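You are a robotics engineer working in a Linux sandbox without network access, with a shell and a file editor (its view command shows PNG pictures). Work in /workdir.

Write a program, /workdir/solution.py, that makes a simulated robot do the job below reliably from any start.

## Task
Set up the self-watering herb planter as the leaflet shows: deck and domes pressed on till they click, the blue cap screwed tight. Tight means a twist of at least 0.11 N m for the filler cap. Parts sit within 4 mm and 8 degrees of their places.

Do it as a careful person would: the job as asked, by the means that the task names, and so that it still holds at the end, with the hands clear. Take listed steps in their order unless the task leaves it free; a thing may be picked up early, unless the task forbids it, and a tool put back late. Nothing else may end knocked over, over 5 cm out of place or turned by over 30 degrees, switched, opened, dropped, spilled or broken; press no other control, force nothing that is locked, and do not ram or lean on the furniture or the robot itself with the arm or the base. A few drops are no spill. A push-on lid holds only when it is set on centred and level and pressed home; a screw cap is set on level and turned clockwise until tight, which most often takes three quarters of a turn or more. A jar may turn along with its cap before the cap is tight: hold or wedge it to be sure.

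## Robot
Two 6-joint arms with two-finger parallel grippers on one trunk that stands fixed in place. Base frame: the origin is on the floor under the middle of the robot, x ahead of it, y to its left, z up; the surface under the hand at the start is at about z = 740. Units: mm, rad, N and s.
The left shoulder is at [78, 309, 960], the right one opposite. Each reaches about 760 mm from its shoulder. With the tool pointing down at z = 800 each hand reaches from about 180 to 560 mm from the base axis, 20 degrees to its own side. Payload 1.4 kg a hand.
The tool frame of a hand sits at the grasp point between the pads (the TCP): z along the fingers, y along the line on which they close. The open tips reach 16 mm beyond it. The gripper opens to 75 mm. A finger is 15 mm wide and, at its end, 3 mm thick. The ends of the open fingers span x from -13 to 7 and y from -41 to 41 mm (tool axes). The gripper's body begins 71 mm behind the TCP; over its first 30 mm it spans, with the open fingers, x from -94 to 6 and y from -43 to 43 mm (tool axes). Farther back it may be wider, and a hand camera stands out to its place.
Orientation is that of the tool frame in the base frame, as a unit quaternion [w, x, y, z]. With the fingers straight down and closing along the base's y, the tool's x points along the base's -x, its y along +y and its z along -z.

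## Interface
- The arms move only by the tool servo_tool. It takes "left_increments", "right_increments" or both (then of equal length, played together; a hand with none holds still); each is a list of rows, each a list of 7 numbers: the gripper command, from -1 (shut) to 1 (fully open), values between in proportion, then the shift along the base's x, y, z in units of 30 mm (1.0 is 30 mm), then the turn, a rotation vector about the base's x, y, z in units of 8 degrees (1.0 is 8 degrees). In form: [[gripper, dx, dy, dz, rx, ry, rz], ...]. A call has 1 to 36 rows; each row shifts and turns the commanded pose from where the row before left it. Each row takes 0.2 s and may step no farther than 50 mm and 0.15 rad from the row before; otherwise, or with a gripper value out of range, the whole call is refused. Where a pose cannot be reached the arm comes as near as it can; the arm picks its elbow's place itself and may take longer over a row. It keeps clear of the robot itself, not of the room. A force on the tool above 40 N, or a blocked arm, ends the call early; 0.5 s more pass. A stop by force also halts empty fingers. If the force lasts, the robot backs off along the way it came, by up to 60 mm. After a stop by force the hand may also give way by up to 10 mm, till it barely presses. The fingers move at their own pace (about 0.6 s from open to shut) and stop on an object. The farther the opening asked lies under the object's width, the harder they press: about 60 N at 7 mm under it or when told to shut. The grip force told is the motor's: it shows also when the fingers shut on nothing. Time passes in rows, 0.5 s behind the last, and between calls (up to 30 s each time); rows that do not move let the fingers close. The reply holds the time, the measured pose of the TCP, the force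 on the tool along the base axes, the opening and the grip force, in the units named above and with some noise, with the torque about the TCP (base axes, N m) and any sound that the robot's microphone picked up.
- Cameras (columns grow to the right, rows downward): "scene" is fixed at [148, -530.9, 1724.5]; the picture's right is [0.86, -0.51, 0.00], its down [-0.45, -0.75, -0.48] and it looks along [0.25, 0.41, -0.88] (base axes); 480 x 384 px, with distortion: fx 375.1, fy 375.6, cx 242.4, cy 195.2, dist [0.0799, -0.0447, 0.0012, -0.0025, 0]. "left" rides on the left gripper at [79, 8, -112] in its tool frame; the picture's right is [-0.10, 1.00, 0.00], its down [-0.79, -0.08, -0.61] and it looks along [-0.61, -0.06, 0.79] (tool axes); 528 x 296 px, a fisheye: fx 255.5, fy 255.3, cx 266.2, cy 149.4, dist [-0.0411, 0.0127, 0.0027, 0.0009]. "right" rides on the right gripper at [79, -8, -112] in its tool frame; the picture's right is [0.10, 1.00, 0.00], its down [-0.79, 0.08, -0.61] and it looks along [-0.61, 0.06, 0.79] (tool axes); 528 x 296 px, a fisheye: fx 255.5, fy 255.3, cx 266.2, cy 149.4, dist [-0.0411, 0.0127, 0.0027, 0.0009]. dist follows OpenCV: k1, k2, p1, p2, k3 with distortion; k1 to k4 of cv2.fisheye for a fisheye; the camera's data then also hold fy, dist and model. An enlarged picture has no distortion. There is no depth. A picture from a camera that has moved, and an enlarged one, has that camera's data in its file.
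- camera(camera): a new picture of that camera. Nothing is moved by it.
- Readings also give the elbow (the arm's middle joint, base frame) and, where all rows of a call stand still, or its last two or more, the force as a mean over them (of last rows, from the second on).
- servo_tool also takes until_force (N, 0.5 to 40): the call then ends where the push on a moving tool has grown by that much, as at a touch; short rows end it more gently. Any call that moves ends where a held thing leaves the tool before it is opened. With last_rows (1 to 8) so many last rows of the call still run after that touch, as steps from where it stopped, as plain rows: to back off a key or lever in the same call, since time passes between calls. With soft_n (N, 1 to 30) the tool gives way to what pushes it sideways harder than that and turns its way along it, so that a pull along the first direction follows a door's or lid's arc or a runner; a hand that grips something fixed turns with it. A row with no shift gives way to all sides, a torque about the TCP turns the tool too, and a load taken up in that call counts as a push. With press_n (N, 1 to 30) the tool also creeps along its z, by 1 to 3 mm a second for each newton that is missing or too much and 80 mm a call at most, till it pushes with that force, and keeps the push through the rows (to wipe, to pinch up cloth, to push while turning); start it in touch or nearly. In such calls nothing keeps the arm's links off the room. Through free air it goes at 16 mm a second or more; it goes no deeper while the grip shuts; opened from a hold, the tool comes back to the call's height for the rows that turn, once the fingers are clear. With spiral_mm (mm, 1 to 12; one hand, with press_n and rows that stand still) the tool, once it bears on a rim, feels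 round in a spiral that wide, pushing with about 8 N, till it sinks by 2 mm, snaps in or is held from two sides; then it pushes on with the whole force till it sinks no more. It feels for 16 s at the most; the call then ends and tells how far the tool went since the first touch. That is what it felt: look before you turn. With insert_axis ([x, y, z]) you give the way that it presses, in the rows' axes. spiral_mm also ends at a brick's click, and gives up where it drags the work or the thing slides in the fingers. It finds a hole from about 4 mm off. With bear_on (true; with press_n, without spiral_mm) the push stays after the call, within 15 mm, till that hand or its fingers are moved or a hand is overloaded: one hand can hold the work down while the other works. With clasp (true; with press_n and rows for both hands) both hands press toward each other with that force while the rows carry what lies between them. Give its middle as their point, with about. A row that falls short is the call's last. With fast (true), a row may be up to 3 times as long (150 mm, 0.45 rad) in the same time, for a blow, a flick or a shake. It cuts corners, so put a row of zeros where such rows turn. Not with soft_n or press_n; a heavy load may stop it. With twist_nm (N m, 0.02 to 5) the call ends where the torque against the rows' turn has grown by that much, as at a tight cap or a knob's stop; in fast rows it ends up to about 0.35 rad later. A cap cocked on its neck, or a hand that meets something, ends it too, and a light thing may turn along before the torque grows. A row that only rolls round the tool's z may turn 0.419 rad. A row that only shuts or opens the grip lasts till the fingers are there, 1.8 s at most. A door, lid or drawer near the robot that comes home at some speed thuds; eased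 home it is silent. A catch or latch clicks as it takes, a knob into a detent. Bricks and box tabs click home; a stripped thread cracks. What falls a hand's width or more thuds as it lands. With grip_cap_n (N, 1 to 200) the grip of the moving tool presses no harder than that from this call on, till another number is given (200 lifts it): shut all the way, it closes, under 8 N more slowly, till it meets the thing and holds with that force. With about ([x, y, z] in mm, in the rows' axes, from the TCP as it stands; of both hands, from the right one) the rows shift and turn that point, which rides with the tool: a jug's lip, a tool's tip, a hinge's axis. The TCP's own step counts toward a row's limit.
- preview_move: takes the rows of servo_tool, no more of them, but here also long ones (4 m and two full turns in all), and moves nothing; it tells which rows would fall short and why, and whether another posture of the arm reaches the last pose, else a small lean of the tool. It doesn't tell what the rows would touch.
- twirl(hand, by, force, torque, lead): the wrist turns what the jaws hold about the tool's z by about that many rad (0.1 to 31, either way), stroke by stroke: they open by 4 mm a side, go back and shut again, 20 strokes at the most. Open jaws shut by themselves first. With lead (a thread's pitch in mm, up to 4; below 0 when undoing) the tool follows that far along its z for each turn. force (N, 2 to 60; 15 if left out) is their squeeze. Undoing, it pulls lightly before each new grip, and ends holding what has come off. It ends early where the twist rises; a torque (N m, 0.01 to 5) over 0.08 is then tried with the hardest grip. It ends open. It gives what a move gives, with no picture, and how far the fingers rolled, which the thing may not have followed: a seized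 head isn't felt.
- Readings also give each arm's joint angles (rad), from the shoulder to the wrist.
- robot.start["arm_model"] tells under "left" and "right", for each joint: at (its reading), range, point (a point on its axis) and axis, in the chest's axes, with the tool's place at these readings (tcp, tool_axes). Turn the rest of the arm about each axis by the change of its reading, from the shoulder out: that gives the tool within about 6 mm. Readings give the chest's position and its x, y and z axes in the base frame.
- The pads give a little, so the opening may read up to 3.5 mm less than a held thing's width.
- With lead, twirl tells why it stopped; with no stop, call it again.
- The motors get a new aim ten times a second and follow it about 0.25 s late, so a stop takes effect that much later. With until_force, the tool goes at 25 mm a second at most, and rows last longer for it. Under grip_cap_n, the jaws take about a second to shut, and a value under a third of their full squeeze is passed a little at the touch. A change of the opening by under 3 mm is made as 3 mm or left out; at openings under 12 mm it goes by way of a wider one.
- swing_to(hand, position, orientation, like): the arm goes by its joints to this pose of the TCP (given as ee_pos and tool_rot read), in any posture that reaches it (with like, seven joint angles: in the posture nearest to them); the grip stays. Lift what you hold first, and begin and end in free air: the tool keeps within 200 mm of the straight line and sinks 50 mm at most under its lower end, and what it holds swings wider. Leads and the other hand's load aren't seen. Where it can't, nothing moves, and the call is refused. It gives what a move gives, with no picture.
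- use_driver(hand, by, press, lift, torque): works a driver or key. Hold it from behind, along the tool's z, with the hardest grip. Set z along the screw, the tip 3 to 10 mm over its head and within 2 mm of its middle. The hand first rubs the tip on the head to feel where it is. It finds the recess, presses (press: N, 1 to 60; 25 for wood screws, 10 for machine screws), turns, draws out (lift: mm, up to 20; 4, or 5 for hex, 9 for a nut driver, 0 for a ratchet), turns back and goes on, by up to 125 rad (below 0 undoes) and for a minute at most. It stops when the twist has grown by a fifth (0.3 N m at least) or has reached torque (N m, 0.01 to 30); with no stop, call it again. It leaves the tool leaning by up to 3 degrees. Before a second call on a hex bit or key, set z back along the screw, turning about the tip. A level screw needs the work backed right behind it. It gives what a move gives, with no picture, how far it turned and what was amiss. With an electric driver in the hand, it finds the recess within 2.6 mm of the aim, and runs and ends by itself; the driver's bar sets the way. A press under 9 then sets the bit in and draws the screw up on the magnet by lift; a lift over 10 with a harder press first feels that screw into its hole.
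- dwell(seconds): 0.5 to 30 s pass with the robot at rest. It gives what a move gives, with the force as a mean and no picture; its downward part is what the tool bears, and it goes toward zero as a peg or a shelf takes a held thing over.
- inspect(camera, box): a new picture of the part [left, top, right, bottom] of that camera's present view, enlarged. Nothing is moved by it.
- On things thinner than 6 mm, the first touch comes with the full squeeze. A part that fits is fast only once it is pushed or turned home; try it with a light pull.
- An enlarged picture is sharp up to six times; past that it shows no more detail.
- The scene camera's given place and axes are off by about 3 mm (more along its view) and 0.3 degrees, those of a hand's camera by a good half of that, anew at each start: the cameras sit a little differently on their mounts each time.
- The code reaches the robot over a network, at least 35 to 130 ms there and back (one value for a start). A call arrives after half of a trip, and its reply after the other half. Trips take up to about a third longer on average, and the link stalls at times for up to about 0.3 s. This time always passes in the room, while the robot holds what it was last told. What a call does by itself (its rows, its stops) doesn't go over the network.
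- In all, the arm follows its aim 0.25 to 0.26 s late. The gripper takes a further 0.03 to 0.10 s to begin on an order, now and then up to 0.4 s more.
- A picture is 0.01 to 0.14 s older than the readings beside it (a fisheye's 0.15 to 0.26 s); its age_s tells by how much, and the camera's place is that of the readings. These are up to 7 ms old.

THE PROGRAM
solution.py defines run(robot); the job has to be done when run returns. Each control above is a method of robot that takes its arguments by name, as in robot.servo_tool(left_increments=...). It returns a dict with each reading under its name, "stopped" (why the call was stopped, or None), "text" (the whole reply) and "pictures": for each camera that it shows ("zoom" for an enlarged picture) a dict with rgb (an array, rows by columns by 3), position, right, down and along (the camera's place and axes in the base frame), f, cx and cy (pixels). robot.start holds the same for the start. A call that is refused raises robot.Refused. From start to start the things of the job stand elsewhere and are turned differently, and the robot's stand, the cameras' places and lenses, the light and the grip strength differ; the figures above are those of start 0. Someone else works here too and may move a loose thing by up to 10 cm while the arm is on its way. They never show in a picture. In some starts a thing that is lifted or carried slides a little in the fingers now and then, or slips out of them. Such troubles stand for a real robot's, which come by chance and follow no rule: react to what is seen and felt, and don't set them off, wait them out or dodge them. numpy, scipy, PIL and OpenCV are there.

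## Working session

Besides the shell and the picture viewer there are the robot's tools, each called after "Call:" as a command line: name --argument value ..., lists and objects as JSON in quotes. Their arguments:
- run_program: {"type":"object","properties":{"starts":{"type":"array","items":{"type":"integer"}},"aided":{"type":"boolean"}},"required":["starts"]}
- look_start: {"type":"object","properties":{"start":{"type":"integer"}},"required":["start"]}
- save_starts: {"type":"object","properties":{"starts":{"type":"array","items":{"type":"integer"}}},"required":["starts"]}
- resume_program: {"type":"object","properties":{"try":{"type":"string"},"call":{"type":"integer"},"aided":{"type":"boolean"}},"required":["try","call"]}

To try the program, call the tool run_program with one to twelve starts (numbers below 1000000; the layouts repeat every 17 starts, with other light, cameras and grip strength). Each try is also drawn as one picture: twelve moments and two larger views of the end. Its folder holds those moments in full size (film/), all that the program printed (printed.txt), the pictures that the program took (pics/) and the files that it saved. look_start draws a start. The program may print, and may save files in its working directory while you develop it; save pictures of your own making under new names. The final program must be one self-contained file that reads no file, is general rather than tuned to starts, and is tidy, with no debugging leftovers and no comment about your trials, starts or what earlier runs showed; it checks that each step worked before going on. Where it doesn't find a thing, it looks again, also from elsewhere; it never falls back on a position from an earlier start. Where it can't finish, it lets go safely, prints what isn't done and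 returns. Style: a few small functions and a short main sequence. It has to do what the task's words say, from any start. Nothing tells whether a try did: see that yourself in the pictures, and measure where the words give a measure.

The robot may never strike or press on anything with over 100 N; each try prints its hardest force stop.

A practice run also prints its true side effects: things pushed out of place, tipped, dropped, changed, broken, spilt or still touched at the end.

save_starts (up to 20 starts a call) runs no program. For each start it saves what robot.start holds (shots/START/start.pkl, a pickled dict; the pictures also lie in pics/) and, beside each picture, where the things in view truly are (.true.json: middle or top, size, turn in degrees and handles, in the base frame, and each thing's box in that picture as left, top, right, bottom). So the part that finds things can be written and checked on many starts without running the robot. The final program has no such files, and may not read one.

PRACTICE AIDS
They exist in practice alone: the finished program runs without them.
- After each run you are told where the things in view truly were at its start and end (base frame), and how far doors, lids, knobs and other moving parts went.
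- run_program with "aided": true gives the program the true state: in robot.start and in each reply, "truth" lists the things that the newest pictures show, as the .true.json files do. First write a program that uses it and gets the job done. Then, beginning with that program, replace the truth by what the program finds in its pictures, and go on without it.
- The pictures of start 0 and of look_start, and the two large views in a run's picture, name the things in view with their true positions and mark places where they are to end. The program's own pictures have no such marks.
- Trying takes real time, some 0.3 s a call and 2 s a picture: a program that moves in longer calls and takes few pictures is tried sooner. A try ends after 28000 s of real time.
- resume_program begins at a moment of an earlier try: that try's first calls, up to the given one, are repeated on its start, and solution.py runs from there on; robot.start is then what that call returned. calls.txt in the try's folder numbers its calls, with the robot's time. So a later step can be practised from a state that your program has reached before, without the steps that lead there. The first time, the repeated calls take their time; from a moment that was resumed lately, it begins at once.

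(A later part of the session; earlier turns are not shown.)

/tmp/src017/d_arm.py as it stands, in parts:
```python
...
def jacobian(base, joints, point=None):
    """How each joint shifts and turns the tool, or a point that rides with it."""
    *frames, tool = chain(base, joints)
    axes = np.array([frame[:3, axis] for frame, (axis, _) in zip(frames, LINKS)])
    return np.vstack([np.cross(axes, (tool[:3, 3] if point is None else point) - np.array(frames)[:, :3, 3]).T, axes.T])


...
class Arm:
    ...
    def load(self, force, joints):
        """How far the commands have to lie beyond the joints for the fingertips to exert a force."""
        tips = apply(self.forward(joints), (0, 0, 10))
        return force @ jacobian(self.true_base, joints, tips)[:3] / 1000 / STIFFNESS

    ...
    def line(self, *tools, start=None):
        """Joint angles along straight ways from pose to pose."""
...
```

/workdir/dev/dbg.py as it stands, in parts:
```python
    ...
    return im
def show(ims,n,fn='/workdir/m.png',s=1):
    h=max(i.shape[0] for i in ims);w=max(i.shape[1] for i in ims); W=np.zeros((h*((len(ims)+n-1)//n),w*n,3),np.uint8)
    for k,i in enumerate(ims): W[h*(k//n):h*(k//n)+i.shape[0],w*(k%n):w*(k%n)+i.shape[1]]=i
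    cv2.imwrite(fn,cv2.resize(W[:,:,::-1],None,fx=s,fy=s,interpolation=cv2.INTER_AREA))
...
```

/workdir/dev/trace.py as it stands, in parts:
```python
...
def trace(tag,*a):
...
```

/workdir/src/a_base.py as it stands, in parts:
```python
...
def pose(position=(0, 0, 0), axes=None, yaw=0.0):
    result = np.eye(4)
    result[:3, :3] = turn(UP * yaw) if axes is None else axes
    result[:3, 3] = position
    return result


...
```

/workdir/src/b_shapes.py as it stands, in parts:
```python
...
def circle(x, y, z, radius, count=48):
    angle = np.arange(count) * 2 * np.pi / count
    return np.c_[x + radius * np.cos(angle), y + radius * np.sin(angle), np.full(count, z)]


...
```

```bash
cd /workdir && cat src/f_parts.py src/e_find.py; cat dev/trace.py; cat dev/lg.py dev/an.py /tmp/ed.py
```

```text
CELL = 4.0
GRID = np.stack(np.meshgrid(np.arange(180, 880, CELL), np.arange(-560, 760, CELL), indexing="ij"), -1)
RACK_Z = 8.0
# What stands out of each part: from height, to height, least and greatest radius.
BULK = {"wick": (0, 40, 5, 5), "float": (0, 17, 9, 9), "cup": (0, 43, 19, 25), "pellet": (0, 47, 16, 16),
        "dome": (0, 43, 23, 24), "cap": (0, 17, 17, 18), **{name: (32, 52, 4, 18) for name in MARKERS}}
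FLAT_BULK = (0, 9, 4, 21)


def at_height(places, height):
    return np.concatenate([places, (np.zeros(places.shape[:-1]) + TABLE + height)[..., None]], -1)


def lying_poses(kind, count):
    """A part on its side, turned in so many ways, with its bulk over the origin."""
    middle = 34 if kind in MARKERS else np.mean(BULK[kind][:2])
    lying = pose((0, middle, SHAPES[kind].points[:, 1].max()), turn([np.pi / 2, 0, 0]))
    return spin(2, np.arange(count) * 2 * np.pi / count) @ lying


def seen_at(view, image, points):
    """A mask's values at points in the room; nothing where they are out of sight."""
    local = apply(inv(view.camera), points)
    pixels = project(view.lens, local)
    inside = (local[..., 2] > 10) & (pixels > 0).all(-1) & (pixels < view.size - 1).all(-1)
    return sample(image * view.clear, pixels) * inside


def table_top(views):
    """Which cells lie on the table."""
    wood = sum(seen_at(view, view.mask("wood"), at_height(GRID, 0)) for view in views) > 1.5
    _, labels, stats, _ = cv2.connectedComponentsWithStats(wood.astype(np.uint8))
    cells = np.argwhere(labels == 1 + stats[1:, cv2.CC_STAT_AREA].argmax())[:, ::-1].astype(np.int32)
    return cv2.fillConvexPoly(np.zeros(wood.shape, np.uint8), cv2.convexHull(cells), 1) > 0


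def evidence(view, kind, bulk, floor=0.0):
    """For each cell of the table how much the view speaks for or against a part of that bulk on the floor there."""
    low, high, least, most = bulk
    middles, mask, wood = at_height(GRID, floor + (low + high) / 2), view.mask(kind), view.mask("wood")
    distance = norm(middles - view.camera[:3, 3], axis=-1)
    score = -seen_at(view, cv2.erode(wood, np.ones((5, 5))), middles)
    hit = seen_at(view, mask, middles) > 0.3
    away = (middles[hit] - view.camera[:3, 3]) * (1, 1, 0)
    away /= norm(away, axis=1)[:, None] + 1e-9
    ways = np.stack([away, -away, np.cross(away, UP), np.cross(UP, away)])
    rises = np.array([1, -1, 0, 0])[:, None, None] * UP * (high - low) / 2
    inner = seen_at(view, mask, middles[hit] + 0.65 * (rises + least * ways)).mean(0)
    around = middles[hit] + 1.1 * rises + (most + 2 + 3 * distance[hit, None] / view.lens["f"]) * ways
    score[hit] = (inner * (1 - seen_at(view, mask, around).mean(0))) ** 2
    score[hit] *= 0.3 + 0.7 * seen_at(view, wood, around).max(0)
    return score * np.minimum(350 / distance, 1) ** 2


def peaks(score, apart, least=0.15):
    """The best cells of a score, each with its score, that lie apart."""
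    score, found = cv2.GaussianBlur(score.astype(np.float32), (0, 0), 0.7), []
    while score.max() > least and len(found) < 8:
        place = GRID[np.unravel_index(score.argmax(), score.shape)]
        found.append((place, score.max()))
        score[norm(GRID - place, axis=-1) < apart] = 0
    return found


def find_leaflet(views):
    """The pose of the middle of the leaflet's lower edge; its y axis points to the back."""
    points = at_height(GRID, 4)
    white = sum(seen_at(view, view.mask("deck"), points) for view in views)
    wood = sum(seen_at(view, view.mask("wood"), points) for view in views)
    paper = ((white - 3 * wood) / (white + 3 * wood + 0.5)).astype(np.float32)
    offsets = CELL * np.moveaxis(np.mgrid[-62:63, -62:63], 0, -1)
    found = []
    for yaw in rad(np.arange(-125, -54, 2.5)):
        x, y = np.moveaxis(offsets @ turn(UP * yaw)[:2, :2], -1, 0)
        pattern = 2.0 * ((np.abs(x) < 210) & (y > 0) & (y < 20)) - ((np.abs(x) < 235) & (np.abs(y) < 20))
        score = cv2.filter2D(paper, -1, pattern / np.abs(pattern).sum(), borderType=cv2.BORDER_CONSTANT)
        found.append((score.max(), yaw, *GRID[np.unravel_index(score.argmax(), score.shape)]))
    score, yaw, x, y = max(found)
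    trace("leaflet", score)  # DEV
    return pose((x, y, TABLE), yaw=yaw)


def find_holder(views):
    """The pose of the wooden wick holder, going by its row of three holes."""
    points, yaws, score = at_height(GRID, 15), rad(np.arange(66, 115, 6)), 0
    cells = np.moveaxis(np.indices(GRID.shape[:2])[::-1], 0, -1)
    steps = np.arange(-2, 3)[:, None, None] * 23 / CELL * np.c_[np.sin(yaws), np.cos(yaws)]
    for view in views:
        light = seen_at(view, view.tones[..., 2], points)
        woody = cv2.blur(seen_at(view, view.mask("wood"), points), (7, 7)) > 0.45
        holes = np.minimum(cv2.morphologyEx(light, cv2.MORPH_BLACKHAT, np.ones((5, 5))), 0.8) * woody
        row = sample(cv2.dilate(holes, np.ones((2, 2))), cells + steps[:, :, None, None])
        score += np.maximum(row[::2].min(0) - row[1::2].max(0), 0) ** 2
    k, *cell = np.unravel_index(score.argmax(), score.shape)
    trace("say", "holder", GRID[tuple(cell)], score.max())  # DEV
    return pose((*GRID[tuple(cell)], TABLE), yaw=yaws[k])


# ---------------------------------------------------------------- finding

FINGERTIPS = Shape([Solid(piece.points * (1, side, 1) + (0, side * OPEN / 2, 0), "finger")
                    for piece in FINGER_PIECES[:2] for side in (1, -1)])
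FINGER_BIAS = np.array([0.0, 0.0, -2.0])
ANYWHERE = (40, 40, 40, 0.12, 0.12, 0.2)
# The colour that each of the large things shows from above, and at what height.
OBLONGS = {"trough": ("trough", 40), "deck": ("deck", DECK_TOP), "planter": ("deck", TOP)}


def on_level(view, camera, pixels, height):
    """Where the lines of sight through pixels meet a level plane."""
    ways = rays(view.lens, pixels) @ camera[:3, :3].T
    return camera[:3, 3] + ways * ((height - camera[2, 3]) / np.minimum(ways[:, 2], -1e-3))[:, None]


def in_workspace(points):
    return (points[..., 0] > 170) & (points[..., 0] < 860) & (np.abs(points[..., 1] - 70) < 680)


def patches(view, colour, least):
    """The pixels of each patch of that colour, largest first."""
    mask = cv2.morphologyEx((view.mask(colour) > 0.5).astype(np.uint8), cv2.MORPH_OPEN, np.ones((2, 2), np.uint8))
    _, labels, stats, _ = cv2.connectedComponentsWithStats(mask)
    order = 1 + np.argsort(-stats[1:, cv2.CC_STAT_AREA])[:20]
    return [np.argwhere(labels == k)[:, ::-1] for k in order if stats[k, cv2.CC_STAT_AREA] >= least]


def best_fit(views, shape, guesses, doubt, hiders, span=10.0, slide=0.0, allowed=lambda placed: True):
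    """The best allowed one of the fits that begin at several poses, each also slid onto the shape's colour."""
    fits = []
    for guess in guesses:
        starts = [guess] + ([slide_onto(views[0], shape, guess, hiders, slide)] if slide else [])
        fits += [fit_shape(views, shape, start, doubt, hiders, span, guess) for start in starts]
    return max((fit for fit in fits if allowed(fit[0])), key=lambda fit: fit[1], default=(np.eye(4), 0.0, None))


def oblong_guesses(view, camera, kind):
    """Poses that a trough or a deck may have, going by the patches of its colour."""
    guesses, (colour, height) = [], OBLONGS[kind]
    for pixels in patches(view, colour, 1500)[:3]:
        points = on_level(view, camera, pixels[::5], TABLE + height)
        middle, size, angle = cv2.minAreaRect(points[:, :2].astype(np.float32))
        if in_workspace(points).mean() > 0.95 and 170 < max(size) < 420 and 70 < min(size) < 230:
            yaw = rad(angle) + (size[0] < size[1]) * np.pi / 2
            spare = max(300 - max(size), 0) / 2
            guesses += [pose((*middle, TABLE), yaw=yaw) @ pose((shift, 0, 0), yaw=end)
                        for shift in ((-spare, spare) if spare > 15 else (0,)) for end in (0, np.pi)]
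    return guesses


def calibrate(arms, sightings, places):
    """Fits the arms' errors, the cameras' mounts and the places of trough and deck to their sightings."""
    kinds = sorted(places)
    spread = np.tile([0.04] * 6 + [0.8] * 3 + [0.004] * 3 + [3, 0.015, 0.015], len(arms))
    by, joints, kind, seen, whitening = zip(*sightings)
    by, kind = [arms.index(arm) for arm in by], [kinds.index(name) for name in kind]

    def unpack(values):
        errors = values[:len(spread)].reshape(len(arms), -1)
        return (errors[:, :6], np.array([arm.seen_mount @ nudge(e[6:12]) for arm, e in zip(arms, errors)]),
                np.array([arm.base @ nudge(np.r_[0, 0, e[12:], 0]) for arm, e in zip(arms, errors)]),
                np.array([pose((x, y, TABLE), yaw=yaw) for x, y, yaw in values[len(spread):].reshape(-1, 3)]))

    def misses(values):
        offsets, mounts, bases, spots = unpack(values)
        off = inv(chain(bases[by], joints + offsets[by])[-1] @ mounts[by] @ seen) @ spots[kind]
        off = np.einsum("nij,nj->ni", whitening, np.c_[off[:, :3, 3], turn_vector(off[:, :3, :3])])
        return np.r_[values[:len(spread)] / spread, off.ravel()]

    flat = np.ravel([(*places[name][:2, 3], yaw_of(places[name])) for name in kinds])
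    found = least_squares(misses, np.r_[0 * spread, flat], x_scale="jac", loss="soft_l1", f_scale=3, max_nfev=25)
    *errors, spots = unpack(found.x)
    for arm, error in zip(arms, zip(*errors)):
        arm.offsets, arm.mount, arm.true_base = error
    trace("calibrated", found.fun[len(spread):].reshape(-1, 6), found.x[:len(spread)])  # DEV
    return dict(zip(kinds, spots))


HALF_TURN = pose(yaw=np.pi)


def own_fingers(mount, opening):
    """The gripper's solids in the axes of its camera."""
    return gripper_pieces(inv(mount), opening)


def find_mount(views, mount):
    """The camera's pose on the tool, from where the open fingers are seen."""
    fits = [fit_shape([view], FINGERTIPS, inv(mount), (3, 3, 3, 0.003, 0.003, 0.003))[0] for view in views]
    shift = np.median([(mount @ fit)[:3, 3] for fit in fits], axis=0)
    return pose(FINGER_BIAS - shift) @ mount


def sight_oblong(view, camera, hiders, kind, known):
    """Fits trough or deck in a picture; also tells how much better it fits this way round than the other."""
    shape, fit = SHAPES[kind], (None, 0.0, None)
    if known is not None:
        fit = best_fit([view], shape, [inv(camera) @ known], ANYWHERE, hiders, 16, 50)
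    if fit[1] < 0.75:
        guesses = [inv(camera) @ guess for guess in oblong_guesses(view, camera, kind)]
        fit = max(fit, best_fit([view], shape, guesses, ANYWHERE, hiders, 20), key=lambda fit: fit[1])
    if fit[1] < 0.5 or len(edge_points(view, shape, fit[0], hiders)[0]) < 70:
        return None
    fits = [fit_shape([view], shape, fit[0] @ end, ANYWHERE, hiders, 4) for end in (np.eye(4), HALF_TURN)]
    fits.sort(key=lambda fit: -fit[1])
    return (*fits[0], fits[0][1] - fits[1][1]) if fits[0][1] > 0.68 else None


def find_oblongs(arms, looks):
    """Poses of trough and deck from looks (arm, joint readings, view); calibrates the arms on the way."""
    places, votes, sightings = {}, {"trough": 0.0, "deck": 0.0}, []
    for arm in arms:
        arm.mount = arm.seen_mount
    for arm, joints, view in looks:
        camera, count = arm.forward(joints + arm.offsets) @ arm.mount, len(sightings)
        for kind in votes:
            known = places[kind] @ (HALF_TURN if votes[kind] < 0 else np.eye(4)) if kind in places else None
            found = sight_oblong(view, camera, own_fingers(arm.mount, OPEN), kind, known)
            trace("sight", kind, found and found[1], found and found[3])  # DEV
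            if found:
                seen, _, covariance, lead = found
                if places.setdefault(kind, camera @ seen)[:3, 0] @ (camera @ seen)[:3, 0] < 0:
                    seen, lead = seen @ HALF_TURN, -lead
                votes[kind] += lead
                noise = covariance + np.diag(np.square([1.0, 1.0, 1.0, 0.005, 0.005, 0.005]))
                sightings.append((arm, joints, kind, seen, np.linalg.cholesky(inv(noise)).T))
        if len(sightings) > count:
            places = calibrate(arms, sightings, places)
    return {kind: place @ HALF_TURN if votes[kind] < 0 else place for kind, place in places.items()}
import pickle, time as _t
np.set_printoptions(precision=1,suppress=True,linewidth=220)
TR=[]; PICS=[]; LOG=[]
def keep(f,x):
    with open(f,'ab') as h: pickle.dump(x,h)
def plog(*a): LOG.append(' '.join(map(str,a)))
def trace(tag,*a):
    if tag=='sent':
        arm=a[0]; x=[l for l in arm.reply['text'].split('\n') if not l.startswith(('left_','right_','chest','time','right joints','left joints','stops so far'))]
        if x: plog('   >',arm.side,' | '.join(x)[:260],*(['M',np.array(arm.reply[arm.side+'_moment'])*100] if 'twist' in arm.reply['text'] else []))
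        TR.append((tag,arm.side,arm.reply['time'],arm.reading.copy(),arm.reply.get('truth')))
    elif tag=='follow':
        arm,path,way,free=a; TR.append((tag,arm.side,path,way,free,arm.joints,arm.bias.copy(),arm.friction.copy()))
    elif tag=='sighted':
        views,kind,guess,seen,share,hiders,doubt,span,slide=a
        names={id(so):(k,i) for k,sh in SHAPES.items() for i,so in enumerate(sh.covers)}; names.update({id(so):('f',i) for i,so in enumerate(FINGER_PIECES+[PALM])})
        for v in views:
            if not hasattr(v,'n'): v.n=len(PICS); PICS.append(0); keep('pics.pkl',(dict(v.lens,rgb=cv2.imencode('.png',v.lens['rgb'])[1]),v.wood,v.camera))
        TR.append((tag,[v.n for v in views],kind,guess,seen,share,[(names[id(so)],f) for so,f in hiders],doubt,span,slide))
        plog(f'      ~{views[0].n} {kind} {share:.2f}',gap(np.eye(4),inv(guess)@seen)*(1,1,1,57,57,57))
    elif tag=='view': keep('views.pkl',a)
    else: TR.append((tag,*a))
    if tag=='way' and a[0]<-1: plog('   way',round(float(a[0]),1))
    if tag=='stock': plog('   stock',a[0],a[1],round(float(a[2]),1))
    if tag=='behind' and a[2]>a[1]+1: plog('   stock behind',a[0],'%.1f %.1f'%a[1:])
    if tag=='say': plog(*[np.round(x,2) if isinstance(x,(float,np.floating)) else x for x in a])
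class Counting:
    def __init__(s,r,n=0): s.r=r; s.n=n; s.start=r.start; s.Refused=r.Refused; s.t=r.start['time']
    def __getattr__(s,k):
        f=getattr(s.r,k)
        def g(**a):
            s.n+=1; x=f(**a); s.t=x.get('time',s.t); return x
        return g
def resumed(robot,bench,to_do):
    n=0
    if 'STATE' in globals():
        import base64,zlib; st=pickle.loads(zlib.decompress(base64.b64decode(STATE))); n=st['n']; to_do=[k for k in STEPS if k in st['to_do'] or k not in st['all']]; bench=unfreeze(st,bench)
    if 'STOP' in globals(): to_do=to_do[:to_do.index(STOP)+1]
    bench.robot=Counting(robot,n)
    for a in bench.arms: a.robot=bench.robot
    return bench,to_do
def unfreeze(st,bench):
    for a,d in zip(bench.arms,st['arms']): a.__dict__.update(d)
    T=[Thing(d['kind'],d['local']) for d in st['things']]; A=T+bench.arms
    for t,d in zip(T,st['things']): t.__dict__.update(d); t.on=None if d['on'] is None else A[d['on']]
    bench.things=T; bench.__dict__.update(st['plain'])
    for k,i in st['refs'].items(): setattr(bench,k,A[i])
    return bench
def snap(bench,to_do):
    A=bench.things+bench.arms; ix=lambda o:None if o is None else [i for i,x in enumerate(A) if x is o][0]
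    st=dict(n=bench.robot.n,to_do=list(STEPS)[list(STEPS).index(to_do[0]):],all=list(STEPS),arms=[{k:v for k,v in a.__dict__.items() if k not in('robot','lens','reply','sounds')} for a in bench.arms],things=[dict(t.__dict__,grasp=None,on=ix(t.on)) for t in bench.things],
        refs={k:ix(v) for k,v in bench.__dict__.items() if isinstance(v,(Thing,Arm))},plain={k:v for k,v in bench.__dict__.items() if isinstance(v,(np.ndarray,float,int))})
    pickle.dump(st,open(f"snap_{to_do[0].split()[0]}.pkl",'wb')); plog('#####',to_do[0],'call',bench.robot.n,'t',round(bench.robot.t),'cpu',round(_t.process_time())); dump(False)
def dump(all=True):
    open('log.txt','w').write('\n'.join(LOG)+'\n')
    if all: dump_()
def dump_(): pickle.dump(TR,open('trace.pkl','wb'))

def tell(word,spot,thing):
    arm=thing.on if isinstance(thing.on,Arm) else None; o=offset(spot,thing); R=spot.place[:3,:3]
    if thing.kind=='deck' or thing.kind in MARKERS: R=R@turn(UP*np.pi/2)
    trace('say','  '+word,R.T@o,np.degrees(lean(spot.place,thing.place)))
def guarded(step,bench):
    try: step(bench)
    except Trouble as t:
        print('TROUBLE',step.__name__,t); plog('TROUBLE',step.__name__,t)
        if step.__name__ in('survey','set_deck') or any(t.grasp for t in bench.things): raise
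    except Exception:
        import traceback; plog('CRASH',traceback.format_exc()); dump(); raise
# compact log; usage: lg.py run start from to
import sys,re
L=open(f'/workdir/runs/{sys.argv[1]}_start{sys.argv[2]}/log.txt').read().split('\n'); on=len(sys.argv)<4; o=n=''
def nums(s): return ','.join('%.0f'%float(x) for x in re.findall(r'-?\d+\.?\d*',s)).replace('-0','0')
for l in L:
    if l.startswith('#####'):
        if len(sys.argv)>3 and l[6:].startswith(sys.argv[3]): on=True
        if len(sys.argv)>4 and l[6:].startswith(sys.argv[4]): break
    if not on or l.startswith(('   stock','#####','holder')) and 'behind' not in l: continue
    m=re.match(r'\s+~(\d+) (\w+) (\S+)',l)
    if m:
        n=m[1]
        if float(m[3])<.6: o+=f' ~{m[1]}{m[2][:2]}{m[3][1:]}'
        continue
    if l.startswith('=='):
        print(o); m=re.match(r'== (\w+) (\[.*?\]|\(.*?\)) (\w+) (\S+) (\S+)(?: to (\[.*?\]) (\S+))?',l); o=f'{m[1]}@{nums(m[2])} {m[3][0].upper()}{m[4]}'+(f' w{m[5]} >{nums(m[6])} c{m[7]}' if m[6] else ''); continue
    w=l.split()
    if not w or w[0]=='spot': continue
    if w[0] in('over','near','down','seen','left','touch','in','rub','unseen'): o+=f' {w[0][0].upper()}{"#"+n if w[0] in ("left","unseen") else ""}({nums(l[l.index("["):])})'
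    elif w[0]=='at': o+=f' a({nums(l[l.index("["):])})'
    elif w[0]=='grip': o+=f' g{w[1]}'
    elif w[0]=='held' and '[' in l: o+=f' h#{n}({nums(l[l.index("["):])})'
    elif w[0]=='bear': o+=f' b{w[1]}'
    elif w[0]=='stroke': o+=f' {w[1]}/{w[2]}/{float(w[3]):.1f}'
    elif w[0]=='>': o+=' <'+l[5:].replace('left ','').replace('right ','')[:48]+'>'
    else: o+=' {'+l.strip()[:60]+'}'
print(o)
# anomalies only; usage: an.py run starts...
import sys,subprocess,re,glob
for s in sys.argv[2:] or sorted((f.split('start')[1] for f in glob.glob(f'/workdir/runs/{sys.argv[1]}_start*')),key=int):
    L=subprocess.run(['python','/workdir/dev/lg.py',sys.argv[1],s],capture_output=True,text=True).stdout.split('\n'); print('---',s)
    for l in L:
        l=l.replace(' <heard: snap>',' SNAP').replace('stopped in row','row').replace('(hand): the ','')
        l=re.sub(r' ~\d+cu\.\d+(?= S)','',l)
        if l.startswith('press') and l.count(' b')==1 and '<' not in l and 'SNAP' in l and '{' not in l: continue
        if l.startswith('screw'): print(re.sub(r' a\(.*?\)| g3[345]\.\d','',l)[:600]); continue
        if l.count(' I(')>1 or l.count(' a(')>2 or any(x in l for x in('{','<','U#','press')) or (l and ' L#' not in l):
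            l=re.sub(r' ~\d+\w\w\.\d+ ~(\d+\w\w\.\d+) \{held not seen\}',r' ?\1',l)
            print(l if len(l)<330 else l[:230]+' … '+l[-95:])
def sub(f,a,b):
    f='/workdir/'+(f if '/' in f else [x for x in __import__('glob').glob('src/'+f+'*.py',root_dir='/workdir')][0]); s=open(f).read(); assert s.count(a)==1,(f,s.count(a),a); open(f,'w').write(s.replace(a,b))
def cut(f,a,z,b):
    "replace from a up to (not including) z; z None = end"
    f='/workdir/'+(f if '/' in f else [x for x in __import__('glob').glob('src/'+f+'*.py',root_dir='/workdir')][0]); s=open(f).read(); assert s.count(a)==1,(f,s.count(a),a); i=s.index(a); j=len(s) if z is None else s.index(z,i+1); open(f,'w').write(s[:i]+b+s[j:])
```

```bash
cd /workdir && python dev/lg.py 018 68 | cut -c1-600; python dev/lg.py 018 67 deck | cut -c1-400
```

```text
wick@664,-264,740 R35 w10 >330,-14,752 c3.36 a(2,3,-3) a(1,1,-2) g8.8 h#5(0,0,-3,0,0,0) D(2,0,0,1) L#7(2,1,0,0)
wick@330,-12,754 L28 w10 >579,130,746 c1.65 a(2,-3,-2) g8.8 h#12(-1,0,-3,0,0,0) O(1,-4,21,0) I(1,0,12,1) R(0,-1,4,0) D(0,-2,-1,0) L#16(1,0,0,0)
wick@472,-260,740 R35 w10 >561,63,748 c2.28 a(6,0,-2) a(2,-1,0) g8.8 h#22(-1,0,-1,0,0,0) O(1,-5,20,0) I(0,0,1,1) D(0,0,-2,1) L#26(0,0,0,1)
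wick@308,-328,740 R28 w10 >542,-6,748 c1.79 a(-2,0,0) g8.8 h#31(1,0,-2,0,0,0) O(3,-2,22,1) I(1,-1,4,0) D(0,-2,-2,0) L#35(0,1,0,0)
float@596,-248,740 R28 w6 >488,-63,748 c1.35 a(-1,-4,-1) g4.9 h#40(-3,1,-2,0,0,0) O(1,-3,28,0) I(2,0,14,1) D(2,0,-5,1) L#44(1,0,-1,0)
deck@348,63,741 L0 w20.8 >373,100,740 c2.29 a(2,-1,1) g20.6 h#48(-2,0,1,0,0,0) D(2,0,1,0) L#49(3,-1,1,1)
deck@373,100,740 L20 w20.8 >545,36,799 c1.28 a(0,1,0) g20.6 h#53(0,0,0,0,0,0) O(0,-2,26,1) N(0,0,12,0) I(-2,0,2,1) S(0,0,4,1) L#58(0,0,0,0)
press@0,-2,76 L28 T(3,-1,-6) <heard: snap> b20
cup@364,316,740 L28 w40 >579,132,785 c1.79 a(1,0,0) g38.8 h#64(2,0,0,0,1,0) O(4,5,37,1) I(-1,0,18,2) D(0,0,0,2) L#68(1,1,0,0)
cup@416,416,740 L28 w40 >561,62,784 c1.84 a(3,1,2) g38.1 h#73(-2,0,3,0,0,0) O(4,5,36,1) I(0,1,21,2) D(-1,2,0,2) L#77(2,0,1,0)
cup@484,556,740 L35 w40 >540,-6,782 c1.93 a(0,6,1) a(-2,-1,1) g38.5 h#83(1,1,1,0,1,0) O(4,9,35,0) I(0,1,24,3) D(0,1,0,3) L#87(1,0,0,0)
pellet@552,272,740 L28 w32 >579,128,800 c2.05 a(4,6,0) a(3,-2,0) g30.4 h#93(-1,1,-1,0,0,0) O(4,3,34,0) I(1,1,17,2) D(-1,1,-5,2) L#97(2,0,-2,0)
pellet@644,268,740 L35 w32 >561,62,799 c2.18 a(4,4,0) a(4,-2,0) g30.8 h#103(0,1,0,-1,-2,0) O(2,5,35,1) I(1,0,19,3) D(-2,0,-4,3) L#107(1,0,-2,0)
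pellet@536,356,740 L35 w32 >542,-5,800 c2.19 a(4,2,1) g30.4 h#112(0,0,1,1,-1,0) O(5,5,36,1) I(9,-1,27,2) R(7,2,27,1) O(4,1,31,1) I(4,0,24,1) R(8,0,27,2) O(3,1,34,0) I(12,0,27,1) R(11,0,27,1) O(3,0,30,0) I(9,-2,27,2) R(8,-2,26,1) O(5,2,38,1) I(8,2,28,0) R(7,2,27,1)
pellet@548,-8,843 L33 w32 >388,116,740 c3.42 h#123(0,0,0,0,0,0) D(2,0,2,0) L#124(6,-1,0,1)
pellet@388,116,740 L35 w32 >541,-5,800 c2.22 a(9,0,0) a(7,0,0) a(6,-1,1) g30.4 h#131(-1,0,2,0,-1,0) O(8,1,38,1) I(12,2,27,1) R(9,1,27,1) O(6,4,37,1) I(6,2,28,1) R(8,2,27,1) O(4,0,34,1) I(9,2,27,0) R(10,2,27,1) O(5,0,34,1) I(12,-1,28,1) R(8,1,28,1) O(4,4,36,1) I(12,5,30,0) R(6,3,28,1)
pellet@550,-11,850 L32 w32 >388,116,740 c3.39 h#142(-1,0,0,0,0,0) D(1,0,1,0) L#143(4,0,0,1)
pellet@388,116,740 R35 w32 >540,-7,800 c2.55 a(3,3,-1) g30.4 h#148(-2,0,0,1,-1,0) O(2,-1,35,0) I(2,-1,15,1) D(-2,0,-11,2) L#152(2,0,-2,0)
dome@520,436,740 L28 w48 >581,129,816 c1.66 a(6,0,2) a(8,3,2) a(4,-1,2) g47.2 h#159(-2,0,2,0,0,0) O(6,7,28,1) N(4,-1,22,1) I(13,2,18,2) R(5,0,12,0) S(6,4,11,0) O(1,-2,16,3) I(4,0,7,4) D(3,0,0,4) S(2,0,3,5) L#171(1,0,1,0)
press@-100,4,125 L28 T(2,-1,-5) <heard: snap> b20
dome@676,456,740 L41 w48 >563,65,815 c2.26 a(10,3,2) a(7,-2,5) a(7,2,2) g47.6 h#179(0,0,4,1,-1,0) O(4,0,28,0) N(2,-2,22,0) I(10,-5,18,1) R(3,0,8,0) D(4,-1,2,0) ~184do.50 ~184do.59 ~184cu.55 S(0,0,3,10) L#187(0,0,1,0)
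press@-31,4,125 L28 T(10,1,-3) <heard: snap> b20
dome@396,532,740 L35 w48 >541,-6,816 c1.99 a(7,1,3) a(5,0,3) a(3,0,2) g46.9 h#195(0,0,2,0,-1,0) O(5,2,27,1) N(3,-2,17,0) I(10,-2,19,0) R(5,2,14,0) S(7,1,17,0) O(5,1,20,0) I(11,-1,19,2) R(9,0,19,1) S(10,1,19,1) O(2,0,20,1) I(16,-3,19,1) R(8,1,19,1) S(9,3,20,1) O(0,1,17,1) I(4,-2,11,2) R(6,-3,11,1) S(7,-1,13,1) O(0,-2,16,1) I(5,2,12,3) R(11,0,18,2) S(13,2,19,2)
dome@548,-8,857 L40 w48 >388,116,740 c3.13 h#218(0,0,0,0,2,0) D(0,0,1,0) L#219(1,0,2,0)
dome@388,116,740 L41 w48 >542,-5,818 c2.12 a(14,1,-1) a(11,-1,0) a(9,4,-2)
dome@388,119,741 R41 w48 >542,-5,818 c2.37 a(0,0,0) g47.2 h#229(0,0,0,0,0,0) O(0,-1,27,0) N(-1,-1,17,0) I(1,-1,2,1) D(1,-2,0,1) ~234cu.40 S(0,0,1,3) L#237(0,0,1,0)
press@43,5,125 R28 T(-2,-1,-6) <heard: snap> b20
basil@544,-372,748 R35 w36 >491,8,811 c3.09 a(3,0,1) g35.0 h#243(-3,0,1,0,-2,0) O(1,1,21,0) I(0,0,7,1) D(-1,0,0,1) S(0,1,2,1) L#249(0,0,1,1)
basil@490,10,810 L28 w36 >530,145,810 c1.38 a(13,0,1) a(11,-1,2) a(9,3,1)
basil@489,9,812 L28 w36 >529,146,810 c1.46 a(10,0,3) a(10,-2,3) a(2,2,1) g35.0 h#261(2,-2,5,3,-2,-1) O(5,-4,24,0) I(0,0,8,3) D(-1,0,0,4) S(0,0,2,4) L#267(1,1,2,3)
thyme@544,-228,748 R47 w36 >512,78,811 c2.9 a(4,-1,-1) g35.3 h#272(0,2,-1,-2,-1,2) O(0,3,17,2) I(4,5,13,1) R(-2,0,1,0) D(-2,0,0,0) S(-2,1,1,1) L#278(0,1,1,0)
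mint@544,-300,748 R35 w36 >490,9,809 c1.71 a(3,-1,1) g35.0 h#283(-4,1,6,0,-1,0)
mint@478,14,864 R34 w36 >492,9,810 c1.46 h#285(0,0,0,0,0,0) O(5,2,23,2) I(2,3,11,1) R(0,1,11,1) S(4,2,11,0) O(0,-2,20,1) I(0,0,8,2) D(-2,-1,-4,2) S(-4,2,-2,2) L#295(-10,2,1,1)
mint@481,14,811 L35 w36 >490,10,810 c1.62 a(10,-2,2) a(7,1,2) a(9,2,4)
mint@479,13,810 L20 w36 >491,11,811 c1.54 a(10,1,3) a(7,6,4) a(9,-1,4)
mint@480,12,812 L35 w36 >491,8,811 c1.72 a(8,1,2) a(8,1,3) a(8,0,2)
mint@478,13,812 L35 w36 >490,12,811 c2.64 a(10,0,1) a(11,2,3) a(7,1,2) g35.0 h#317(-2,0,5,1,-4,0) O(8,-3,26,2) I(0,-1,13,0) R(3,-3,13,1) S(4,-4,14,1) O(5,-5,23,2) I(1,-2,11,2) R(1,-3,10,1) ~325pl.39 S(6,-4,17,1) O(8,1,26,1) I(6,-2,16,1) R(7,-2,15,1) S(6,-4,15,1) O(8,-2,24,1) I(2,-4,13,1) R(5,-5,13,1) S(7,-5,16,1) O(8,-2,26,2) I(3,0,12,2) R(4,-1,13,1) S(4,-2,14,1)
mint@495,4,845 L29 w36 >492,7,815 c2.63 h#339(0,0,0,0,0,0) O(8,1,28,2) I(1,-1,9,2) D(0,-1,2,2) S(6,-1,1,2) O(2,-3,24,8) I(2,-3,10,11) D(6,-4,7,10) S(7,-4,9,10) O(3,0,26,0) I(2,0,10,1) R(6,-3,9,1) D(7,-2,7,1) S(8,-2,9,1) O(2,-5,25,1) I(-3,-2,8,1) D(-5,-1,-4,2) S(-4,-1,-2,2) L#357(-10,1,2,1)
mint@482,13,813 L35 w36 >492,9,811 c1.8 a(10,2,1) a(7,-1,2) a(8,1,2) g35.0 ~363mi.51 h#364(-6,0,10,-1,-2,-1)
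mint@483,9,870 L33 w36 >492,10,812 c1.26 h#366(0,0,0,0,-1,0) O(5,-2,25,2) I(-2,0,10,1) R(-5,-1,4,1) D(-6,-2,-3,1) S(-4,-2,-2,2) L#372(-8,-1,1,2)
mint@483,10,811 L52 w36 >491,9,810 c2.66 a(7,-1,1) a(6,0,-1) a(8,2,1)
mint@481,11,812 L35 w36 >490,11,811 c2.08 a(6,3,0) a(3,2,1) g35.0 h#383(-1,0,4,1,0,-1) O(6,-2,25,1) I(0,-2,12,1) R(0,-1,5,0) D(-1,-1,-1,1) S(0,1,1,1) L#389(1,0,1,0) {TROUBLE set_cap late}

deck@381,-24,740 L28 w20.8 >562,-34,799 c1.91 a(-8,6,18) a(-6,9,18) a(-4,11,19)
deck@380,-27,740 L28 w20.8 >562,-34,799 c2.21 <hand out of reach, approached as far as the arm > a(4,2,32) a(-11,13,18) <hand out of reach, approached as far as the arm > a(-5,10,23)
deck@378,-27,740 L28 w20.8 >562,-34,799 c2.51 <hand out of reach, approached as far as the arm > a(-1,-2,36) a(-10,11,18) a(-10,13,18)
deck@380,-26,740 R20 w20.8 >406,-24,740 c2.93 {REACH}
deck@380,-26,740 L28 w20.8 >562,-34,799 c2.55 <hand out of reach, approached as far as the arm > a(1,0,33) <hand out of reach, approached as far as the arm > a(2,0,33) <hand out of reach, approached as far as the arm > a(2,-1,33)
deck@379,-26,740 L0 w20.8 >381,-24,740 c2.67 a(1,0,-3) a(0,-1,-4) a(0,-1,-4) g20.8 h#65(1,1,-3,0,0,0) D(1,-2,0,0) L#66(1,-3,0,0)
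deck@381,-24,740 R28 w20.8 >562,-34,799 c2.08 {REACH}
deck@381,-24,740 R10 w8 >381,-24,740 c2.83 {REACH}
deck@381,-24,740 R10 w20.8 >406,-24,740 c3.37 {REACH}
deck@381,-24,740 L0 w20.8 >381,-24,740 c2.69 a(3,1,-3) a(0,0,-2) g20.8 h#71(0,1,-2,0,0,0) D(0,0,0,0) L#72(1,-3,1,0)
deck@381,-24,740 R28 w20.8 >562,-34,799 c4.58 {REACH}
deck@381,-24,740 L20 w8 >381,-24,740 c3.79 a(1,0,0) g7.8 h#76(1,1,0,0,0,0) D(2,-1,0,0) L#77(2,-3,0,0) {TROUBLE set_deck the deck would not go to its place}
```

```bash
cd /workdir && cat > dev/fo.py <<'E'
# follow misses; usage: fo.py run start side [every]
import sys,pickle,numpy as np
np.set_printoptions(precision=0,suppress=True,linewidth=220,sign=' ')
T=pickle.load(open(f'/workdir/runs/{sys.argv[1]}_start{sys.argv[2]}/trace.pkl','rb')); k=0; t=0
ev=int(sys.argv[4]) if len(sys.argv)>4 else 10
for e in T:
    if e[0]=='sent': t=e[2]
    if e[0]=='follow' and e[1]==sys.argv[3] and e[4]:
        _,side,path,way,free,j,b,f=e; k+=1
        if k%ev==0: print(f'{t:5.0f}','way',way,'miss',(path[-1]-j)*1e3,'bias',b*1e3,'fr',f*1e3)
E
python dev/fo.py 018 68 left 8; grep -n "out of reach" runs/018_start67/log.txt | head -3; grep -n "REACH" -B6 runs/018_start67/log.txt | head -60
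```

```text
   28 way [-1.  1. -1.  1.  1. -1.] miss [-2. -4.  7.  0. -0. -3.] bias [ 1. -5. -5.  1. -1. -0.] fr [ 10.  29.  18.  20.  18.  21.]
   55 way [ 1.  1. -1.  1.  1.  1.] miss [ 1.  4.  2. -6. -3. -3.] bias [ 1. -3. -4. -0.  1. -0.] fr [ 11.  27.  16.  19.  18.  23.]
  214 way [-1. -1.  1.  1. -1. -1.] miss [-1. -8.  2.  1.  1.  7.] bias [-0. -6.  1. -5.  1.  0.] fr [ 11.  26.  18.  20.  18.  20.]
  362 way [ 0.  0.  0. -1.  1.  0.] miss [ 1.  1.  0.  2.  2.  0.] bias [ 2. -7. -0. -8.  5.  3.] fr [ 11.  28.  18.  21.  17.  20.]
  402 way [-1.  1.  1. -1.  1.  1.] miss [-1. -4. 16. -9. -8. -1.] bias [  1. -11.   5. -11.   5.   3.] fr [ 11.  27.  17.  23.  16.  20.]
  437 way [ 0.  0.  0.  1.  1. -1.] miss [-0.  0.  0.  5.  1.  4.] bias [  3. -10.   7.  -9.   3.   4.] fr [ 12.  26.  15.  21.  16.  19.]
  472 way [-1.  1. -1.  1.  1.  1.] miss [ 1. -7.  8. -8. -6. -2.] bias [ 4. -7.  6. -7.  4.  6.] fr [ 12.  27.  14.  21.  16.  19.]
  502 way [ 0.  0.  0. -1.  1. -1.] miss [ 1. -1.  0.  1.  1.  4.] bias [ 6. -8.  3. -9.  3.  6.] fr [ 12.  28.  16.  19.  15.  19.]
  539 way [ 1.  1. -1. -1.  0.  1.] miss [ 1. -2.  8. -2.  0. -1.] bias [  5. -12.  11. -13.   3.   5.] fr [ 11.  28.  19.  20.  15.  18.]
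  572 way [ 0. -1. -1.  1.  0.  0.] miss [ -1. -10.  18.  -2.  -2.   1.] bias [  5. -16.  12. -16.   2.   6.] fr [ 11.  26.  17.  19.  15.  17.]
  599 way [ 0.  0.  0.  1.  1.  0.] miss [-2. -0.  1.  2.  0.  0.] bias [  6. -18.  12. -15.   2.   5.] fr [ 11.  27.  18.  21.  15.  16.]
  633 way [-1.  1. -1.  1. -1. -1.] miss [ 5. -9. 18. -9. -0.  1.] bias [  7. -15.   9.  -9.   3.   5.] fr [ 11.  28.  17.  22.  15.  16.]
  678 way [-1.  1.  1. -1. -1. -1.] miss [-4. -6. 13. -0.  0.  2.] bias [  7. -20.  12. -16.   1.   3.] fr [ 11.  25.  18.  20.  15.  16.]
  745 way [ 1.  1.  1. -1.  1.  1.] miss [ 2.  7. -3. -4.  5.  6.] bias [  7. -20.  12. -16.   2.   4.] fr [ 11.  23.  21.  17.  15.  16.]
  772 way [ 0.  0.  0.  1.  1. -1.] miss [-0.  1.  0. -0. -1.  4.] bias [  7. -14.  12. -15.   3.   6.] fr [ 11.  28.  18.  21.  15.  17.]
  836 way [-1.  1.  1. -1.  0. -1.] miss [ -3. -18.  33. -12.  -1.   3.] bias [  7. -20.  12. -16.   4.   6.] fr [ 11.  25.  19.  21.  16.  17.]
  892 way [ 0.  0.  0. -1. -1.  0.] miss [ 1.  0.  1. -4.  0.  0.] bias [  8. -16.  12. -16.   5.   8.] fr [ 11.  26.  22.  22.  15.  16.]
  965 way [-1.  1. -1.  1.  1.  1.] miss [ -0. -22.  36. -19.  -6.  -1.] bias [ 11. -11.  12. -15.   6.  12.] fr [ 12.  30.  21.  23.  16.  15.]
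 1011 way [ 0. -1.  1. -1.  1.  0.] miss [  0. -11.  32. -17.  -1.   1.] bias [ 10. -20.  12. -16.   6.  10.] fr [ 12.  27.  21.  20.  16.  15.]
 1040 way [ 0.  0.  0.  1.  1.  0.] miss [-1. -0.  0.  1. -2.  1.] bias [  8. -16.  12. -13.   6.   9.] fr [ 11.  30.  22.  22.  16.  15.]
 1091 way [ 0.  0.  0.  1.  1. -1.] miss [-0. -0. 24. -4.  1.  1.] bias [  7. -20.  12. -16.   2.   9.] fr [ 11.  29.  22.  20.  17.  16.]
 1128 way [ 1.  1. -1.  1.  1.  1.] miss [ -4. -28.  47. -17. -11. -10.] bias [  9.  -9.   8. -12.   4.  10.] fr [ 12.  31.  21.  22.  18.  16.]
 1179 way [-1.  1.  1. -1. -1. -1.] miss [ -3. -12.  24. -17.   1.  -0.] bias [  6. -18.  12. -16.  -2.   6.] fr [ 11.  27.  23.  18.  16.  16.]
 1252 way [ 1. -1.  1. -1.  1.  1.] miss [  3.   5.   6. -27.   5.   4.] bias [  5. -20.  12. -16.  -1.   7.] fr [ 12.  24.  26.  21.  16.  16.]
 1278 way [-1.  1. -1. -1.  0. -1.] miss [ 3.  3. 17. -2. -0.  3.] bias [  6.  -8.  12. -16.   2.   8.] fr [ 12.  28.  23.  27.  18.  17.]
 1406 way [-1. -1.  1.  1. -1. -1.] miss [ -3.  -9.  27. -16.  -4.  -3.] bias [  5. -17.  12. -16.  -0.   9.] fr [ 12.  26.  14.  27.  16.  16.]
 1432 way [ 0.  0.  0. -1. -1. -1.] miss [ -0.  -0.  16. -12.   4.   5.] bias [  4. -20.  12. -16.   1.   9.] fr [ 12.  26.  17.  25.  16.  17.]
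 1582 way [-1. -1.  1.  1. -1. -1.] miss [  2.  -5.  13. -13.   4.   1.] bias [  3. -14.  12. -16.  -0.   8.] fr [ 12.  27.  14.  25.  15.  16.]
 1607 way [ 1.  1. -1. -1.  1.  1.] miss [-3.  4. 15. -3. -5. -3.] bias [  3. -20.  12. -16.  -0.   9.] fr [ 12.  28.  18.  26.  15.  16.]
 1630 way [ 0.  0.  0. -1.  0.  0.] miss [ 0. -0.  1. -7. -0. -1.] bias [  2. -15.  12. -16.  -2.   8.] fr [ 12.  29.  10.  25.  15.  17.]
 1681 way [ 1.  1.  1. -1. -1.  0.] miss [ 2. -3. 22. -2.  5.  1.] bias [  3. -18.  12. -16.  -2.   8.] fr [ 12.  28.  13.  26.  15.  16.]
 1727 way [ 0.  0.  0. -1.  1.  0.] miss [ 0.  0. 11. -5.  2.  0.] bias [  3. -20.  12. -16.   1.   8.] fr [ 12.  26.  16.  21.  15.  16.]
 1779 way [ 1.  1.  1. -1.  1.  1.] miss [  2.   4.  15. -12.  -1.  -0.] bias [  2. -19.  12. -16.   1.  10.] fr [ 12.  27.  20.  20.  15.  16.]
 1825 way [ 1.  1. -1. -1. -1.  1.] miss [-1.  2. 17. -5.  3. -1.] bias [  3. -17.  12. -16.   3.  12.] fr [ 12.  28.  19.  22.  15.  16.]
 1868 way [-1. -1. -1.  1. -1. -1.] miss [ 1. -5. 21. -4.  1. -3.] bias [  3. -17.  12. -16.   3.  12.] fr [ 12.  28.  18.  22.  15.  17.]
 1893 way [ 1.  1. -1. -1.  1.  1.] miss [  2.  -3.  16. -11.   2.   0.] bias [  3. -15.  12. -14.   3.  12.] fr [ 11.  29.  14.  24.  15.  17.]
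 1938 way [ 1. -1. -1.  1.  1.  1.] miss [ 15.  19.   1.   3.   5.  20.] bias [  4. -17.  12. -16.   3.  12.] fr [ 11.  29.  15.  23.  15.  17.]
124:   > left left hand out of reach, approached as far as the arm can: row 5 (row 5: the arm would meet the robot's body; short by 4.0 mm and 0.0 rad)
129:   > left left hand out of reach, approached as far as the arm can: row 8 (row 8: the arm would meet the robot's body; short by 8.0 mm and 0.017 rad)
136:   > left left hand out of reach, approached as far as the arm can: row 4 (row 4: the arm would meet the robot's body; short by 7.0 mm and 0.0 rad)
138-  at 0 [-0.7 -2.5 35.6]
139-      ~53 deck 0.94 [ 0.3  1.1  0.2  0.3 -0.   0. ]
140-  at 1 [-10.1  11.   17.7]
141-      ~54 deck 0.96 [0.  0.1 0.1 0.1 0.  0. ]
142-  at 2 [-9.8 13.2 17.8]
143-== deck [380.1 -26.3 740. ] right 20 20.8 to [406.4 -24.2 740. ] 2.93
144:REACH
--
169-      ~65 deck 0.92 [-0.6 -0.1 -0.   0.   0.  -0.1]
170-  held [ 0.8  0.6 -3.3  0.1  0.3  0.1]
171-  down [ 0.7 -1.8  0.4] 0.13
172-      ~66 deck 1.00 [ 2.9  1.2  0.2 -0.  -0.2 -0.2]
173-  left [ 1.2 -2.9  0.2] 0.16
174-== deck [381.4 -24.2 740. ] right 28 20.8 to [561.9 -34.  798.9] 2.08
175:REACH
176-== deck [381.4 -24.2 740. ] right 10 8 to [381.4 -24.2 740. ] 2.83
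177:REACH
178-== deck [381.4 -24.2 740. ] right 10 20.8 to [406.4 -24.2 740. ] 3.37
179:REACH
--
189-      ~71 deck 0.90 [-0.6  0.1  0.1 -0.1  0.  -0.1]
190-  held [-0.   0.9 -1.6 -0.2  0.2 -0.2]
191-  down [ 0.4 -0.   0.4] 0.17
192-      ~72 deck 1.00 [ 3.   0.8  0.7  0.1 -0.1  0. ]
193-  left [ 0.8 -3.   0.7] 0.17
194-== deck [381.4 -24.2 740. ] right 28 20.8 to [561.9 -34.  798.9] 4.58
195:REACH
```

```bash
cd /workdir && cat > dev/fo.py <<'E'
# drift of the command; usage: fo.py run start side [every]
import sys,pickle,numpy as np
sys.path.insert(0,'/workdir'); import solution as S
np.set_printoptions(precision=0,suppress=True,linewidth=220,sign=' ')
def rows(run,s,side):
    T=pickle.load(open(f'/workdir/runs/{run}_start{s}/trace.pkl','rb')); t=0; R=[]
    base=S.pose((60,300 if side=='left' else -300,960))
    for e in T:
        if e[0]=='sent': t=e[2]
        if e[0]=='follow' and e[1]==side and e[4] and (e[3]!=0).sum()>4:
            _,_,path,way,free,j,b,f=e
            r=(j-path[-1])-(b-S.SAG); R.append((t,*(S.jacobian(base,j)@r*(1,1,1,1e3,1e3,1e3))))
    return np.array(R)
if __name__=='__main__':
  for s in sys.argv[2:]:
    for side in('left','right'):
        R=rows(sys.argv[1],s,side); print(s,side,len(R))
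        for c in np.array_split(R,8): print('  ',np.median(c,0))
E
python dev/fo.py 018 68 63 79
```

```text
68 left 174
   [45. -0. -1.  0.  0.  0. -2.]
   [428.   1.  -1.   0.   0.   4.   1.]
   [603.   1.  -3.  -1.   1.   5.  -1.]
   [901.   2.  -4.   1.   1.   3.   2.]
   [1168.    1.   -4.    0.   -1.    7.    1.]
   [1436.    3.   -4.    3.   -4.   -1.    4.]
   [1638.    3.   -4.    3.   -3.    2.    4.]
   [1875.    3.   -4.    3.   -5.    0.    7.]
68 right 70
   [70. -0.  0.  0.  4.  0.  1.]
   [101.  -0.   1.   0.   0.  -1.   4.]
   [171.  -0.   1.   0.  -1.   1.   4.]
   [276.   1.   1.  -0.   1.  -2.   1.]
   [912.  -0.   0.   1.   1.  -1.   4.]
   [1330.    0.   -0.    0.    3.   -1.    2.]
   [1455.   -1.    1.    0.    2.    0.    4.]
   [1522.    0.    1.    1.    2.   -2.    1.]
63 left 94
   [27. -0.  1.  0. -1.  2. -0.]
   [141.  -0.   0.   0.   1.  -1.  -2.]
   [369.  -1.   1.  -1.   2.   4.   1.]
   [466.  -0.   1.  -0.   1.   0.  -0.]
   [555.   0.   0.  -0.   2.  -1.   1.]
   [653.  -0.   2.  -0.   1.   1.   3.]
   [753.   1.   4.  -1.   2.  -1.   1.]
   [1117.    1.    3.   -2.    1.   -0.    1.]
63 right 91
   [ 79.   0.   0.   0.   0.   0.   1.]
   [179.  -1.  -1.   0.   1.   1.   0.]
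   [558.   0.   0.   1.   2.   1.  -1.]
   [938.   0.  -0.   1.   3.  -1.  -3.]
   [1066.    0.   -0.   -0.    1.    2.   -2.]
   [1205.    3.    0.    2.   -3.   -2.  -11.]
   [1326.    3.   -0.    2.   -5.   -2.  -12.]
   [1459.    3.   -1.    2.   -4.   -2.  -13.]
79 left 87
   [26.  0.  0.  1. -1. -1.  1.]
   [189.  -1.   1.   0.   0.   1.  -0.]
   [351.  -1.  -0.  -0.   3.   1.  -2.]
   [443.  -0.  -1.   0.   3.   1.  -2.]
   [528.  -0.  -0.   0.   2.  -2.  -2.]
   [606.  -0.  -1.  -0.   2.  -2.  -1.]
   [718.  -1.  -0.   1.   3.  -0.  -0.]
   [896.  -1.   0.   2.   3.  -5.  -1.]
79 right 78
   [76. -0.  0.  1.  1.  0.  1.]
   [111.  -0.  -0.  -0.   1.  -3.   0.]
   [268.  -0.  -0.   2.   2.  -2.   0.]
   [340.  -1.  -1.   1.  -0.   1.  -1.]
   [918.  -1.  -1.  -1.   2.   5.   1.]
   [1033.    0.   -1.   -2.    0.   -0.   -1.]
   [1139.    2.   -1.   -1.   -1.   -1.   -5.]
   [1307.    4.   -1.   -2.    0.   -2.   -3.]
```

```bash
cd /workdir && ls runs/018_start67 && grep -n -B1 -A1 swing_to runs/018_start67/calls.txt | head -30; sed -n 1,12p runs/018_start67/calls.txt | cut -c1-250; grep -c . runs/018_start68/calls.txt
```

```text
calls.txt
film
film.png
log.txt
pics
pics.pkl
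printed.txt
snap_deck.pkl
snap_finding.pkl
snap_float.pkl
snap_wicks.pkl
solution.py
trace.pkl
views.pkl
191-191 347.6 s servo_tool
192:192 348.4 s swing_to
193-193 348.4 s camera
--
196-196 353.7 s servo_tool
197:197 354.5 s swing_to
198-198 354.6 s camera
--
204-204 362.7 s servo_tool
205:205 363.5 s swing_to
206-206 363.5 s camera
--
216-216 378.6 s servo_tool
217:217 379.4 s swing_to
218-218 379.4 s camera
219-219 380.5 s servo_tool
220:220 381.3 s swing_to
221-221 381.3 s camera
222-222 382.2 s servo_tool
223:223 383.0 s swing_to
224-224 383.1 s camera
1 3.0 s servo_tool
2 6.0 s servo_tool
3 9.8 s servo_tool
4 9.8 s camera
5 12.4 s servo_tool
6 12.5 s camera
7 15.1 s servo_tool
8 15.2 s camera
9 18.4 s servo_tool
10 18.4 s camera
11 22.4 s servo_tool
12 22.5 s camera
1109
```

```bash
cd /workdir && cat > /tmp/dr.py <<'E'
import sys; sys.path.insert(0,'/workdir/dev'); from fo import *
import matplotlib; matplotlib.use('Agg'); import matplotlib.pyplot as plt
f,ax=plt.subplots(4,2,figsize=(14,10))
for a,(s,side) in zip(ax,((68,'left'),(63,'right'),(79,'right'),(72,'left'))):
    R=rows('018',s,side)
    for k in range(3): a[0].plot(R[:,0],R[:,1+k],'.'); a[1].plot(R[:,0],R[:,4+k],'.')
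    a[0].grid(); a[1].grid(); a[0].set_ylim(-10,10); a[1].set_ylim(-25,25); a[0].set_title(f'{s} {side}')
plt.tight_layout(); plt.savefig('/workdir/m.png',dpi=70)
E
python /tmp/dr.py
```

```text
Traceback (most recent call last):
  File "/tmp/dr.py", line 2, in <module>
    import matplotlib; matplotlib.use('Agg'); import matplotlib.pyplot as plt
    ^^^^^^^^^^^^^^^^^
ModuleNotFoundError: No module named 'matplotlib'
```

```bash
cd /workdir && cat > /tmp/dr.py <<'E'
import sys; sys.path.insert(0,'/workdir/dev'); from fo import *
import cv2
im=np.full((1000,1400,3),255,np.uint8)
for i,(s,side) in enumerate(((68,'left'),(63,'right'),(79,'right'),(72,'left'))):
    R=rows('018',s,side)
    for h,sc in((0,12),(1,5)):
        y0=125+250*i; x0=700*h
        for g in(-10,-5,0,5,10): cv2.line(im,(x0,y0-g*12),(x0+690,y0-g*12),(200,200,200) if g else (0,0,0))
        for k,c in enumerate(((0,0,255),(0,160,0),(255,0,0))):
            for r in R: cv2.circle(im,(int(x0+r[0]*.35),int(y0-r[1+3*h+k]*sc)),2,c,-1)
cv2.imwrite('/workdir/m.png',im)
E
python /tmp/dr.py
```

```text
(no output)
```

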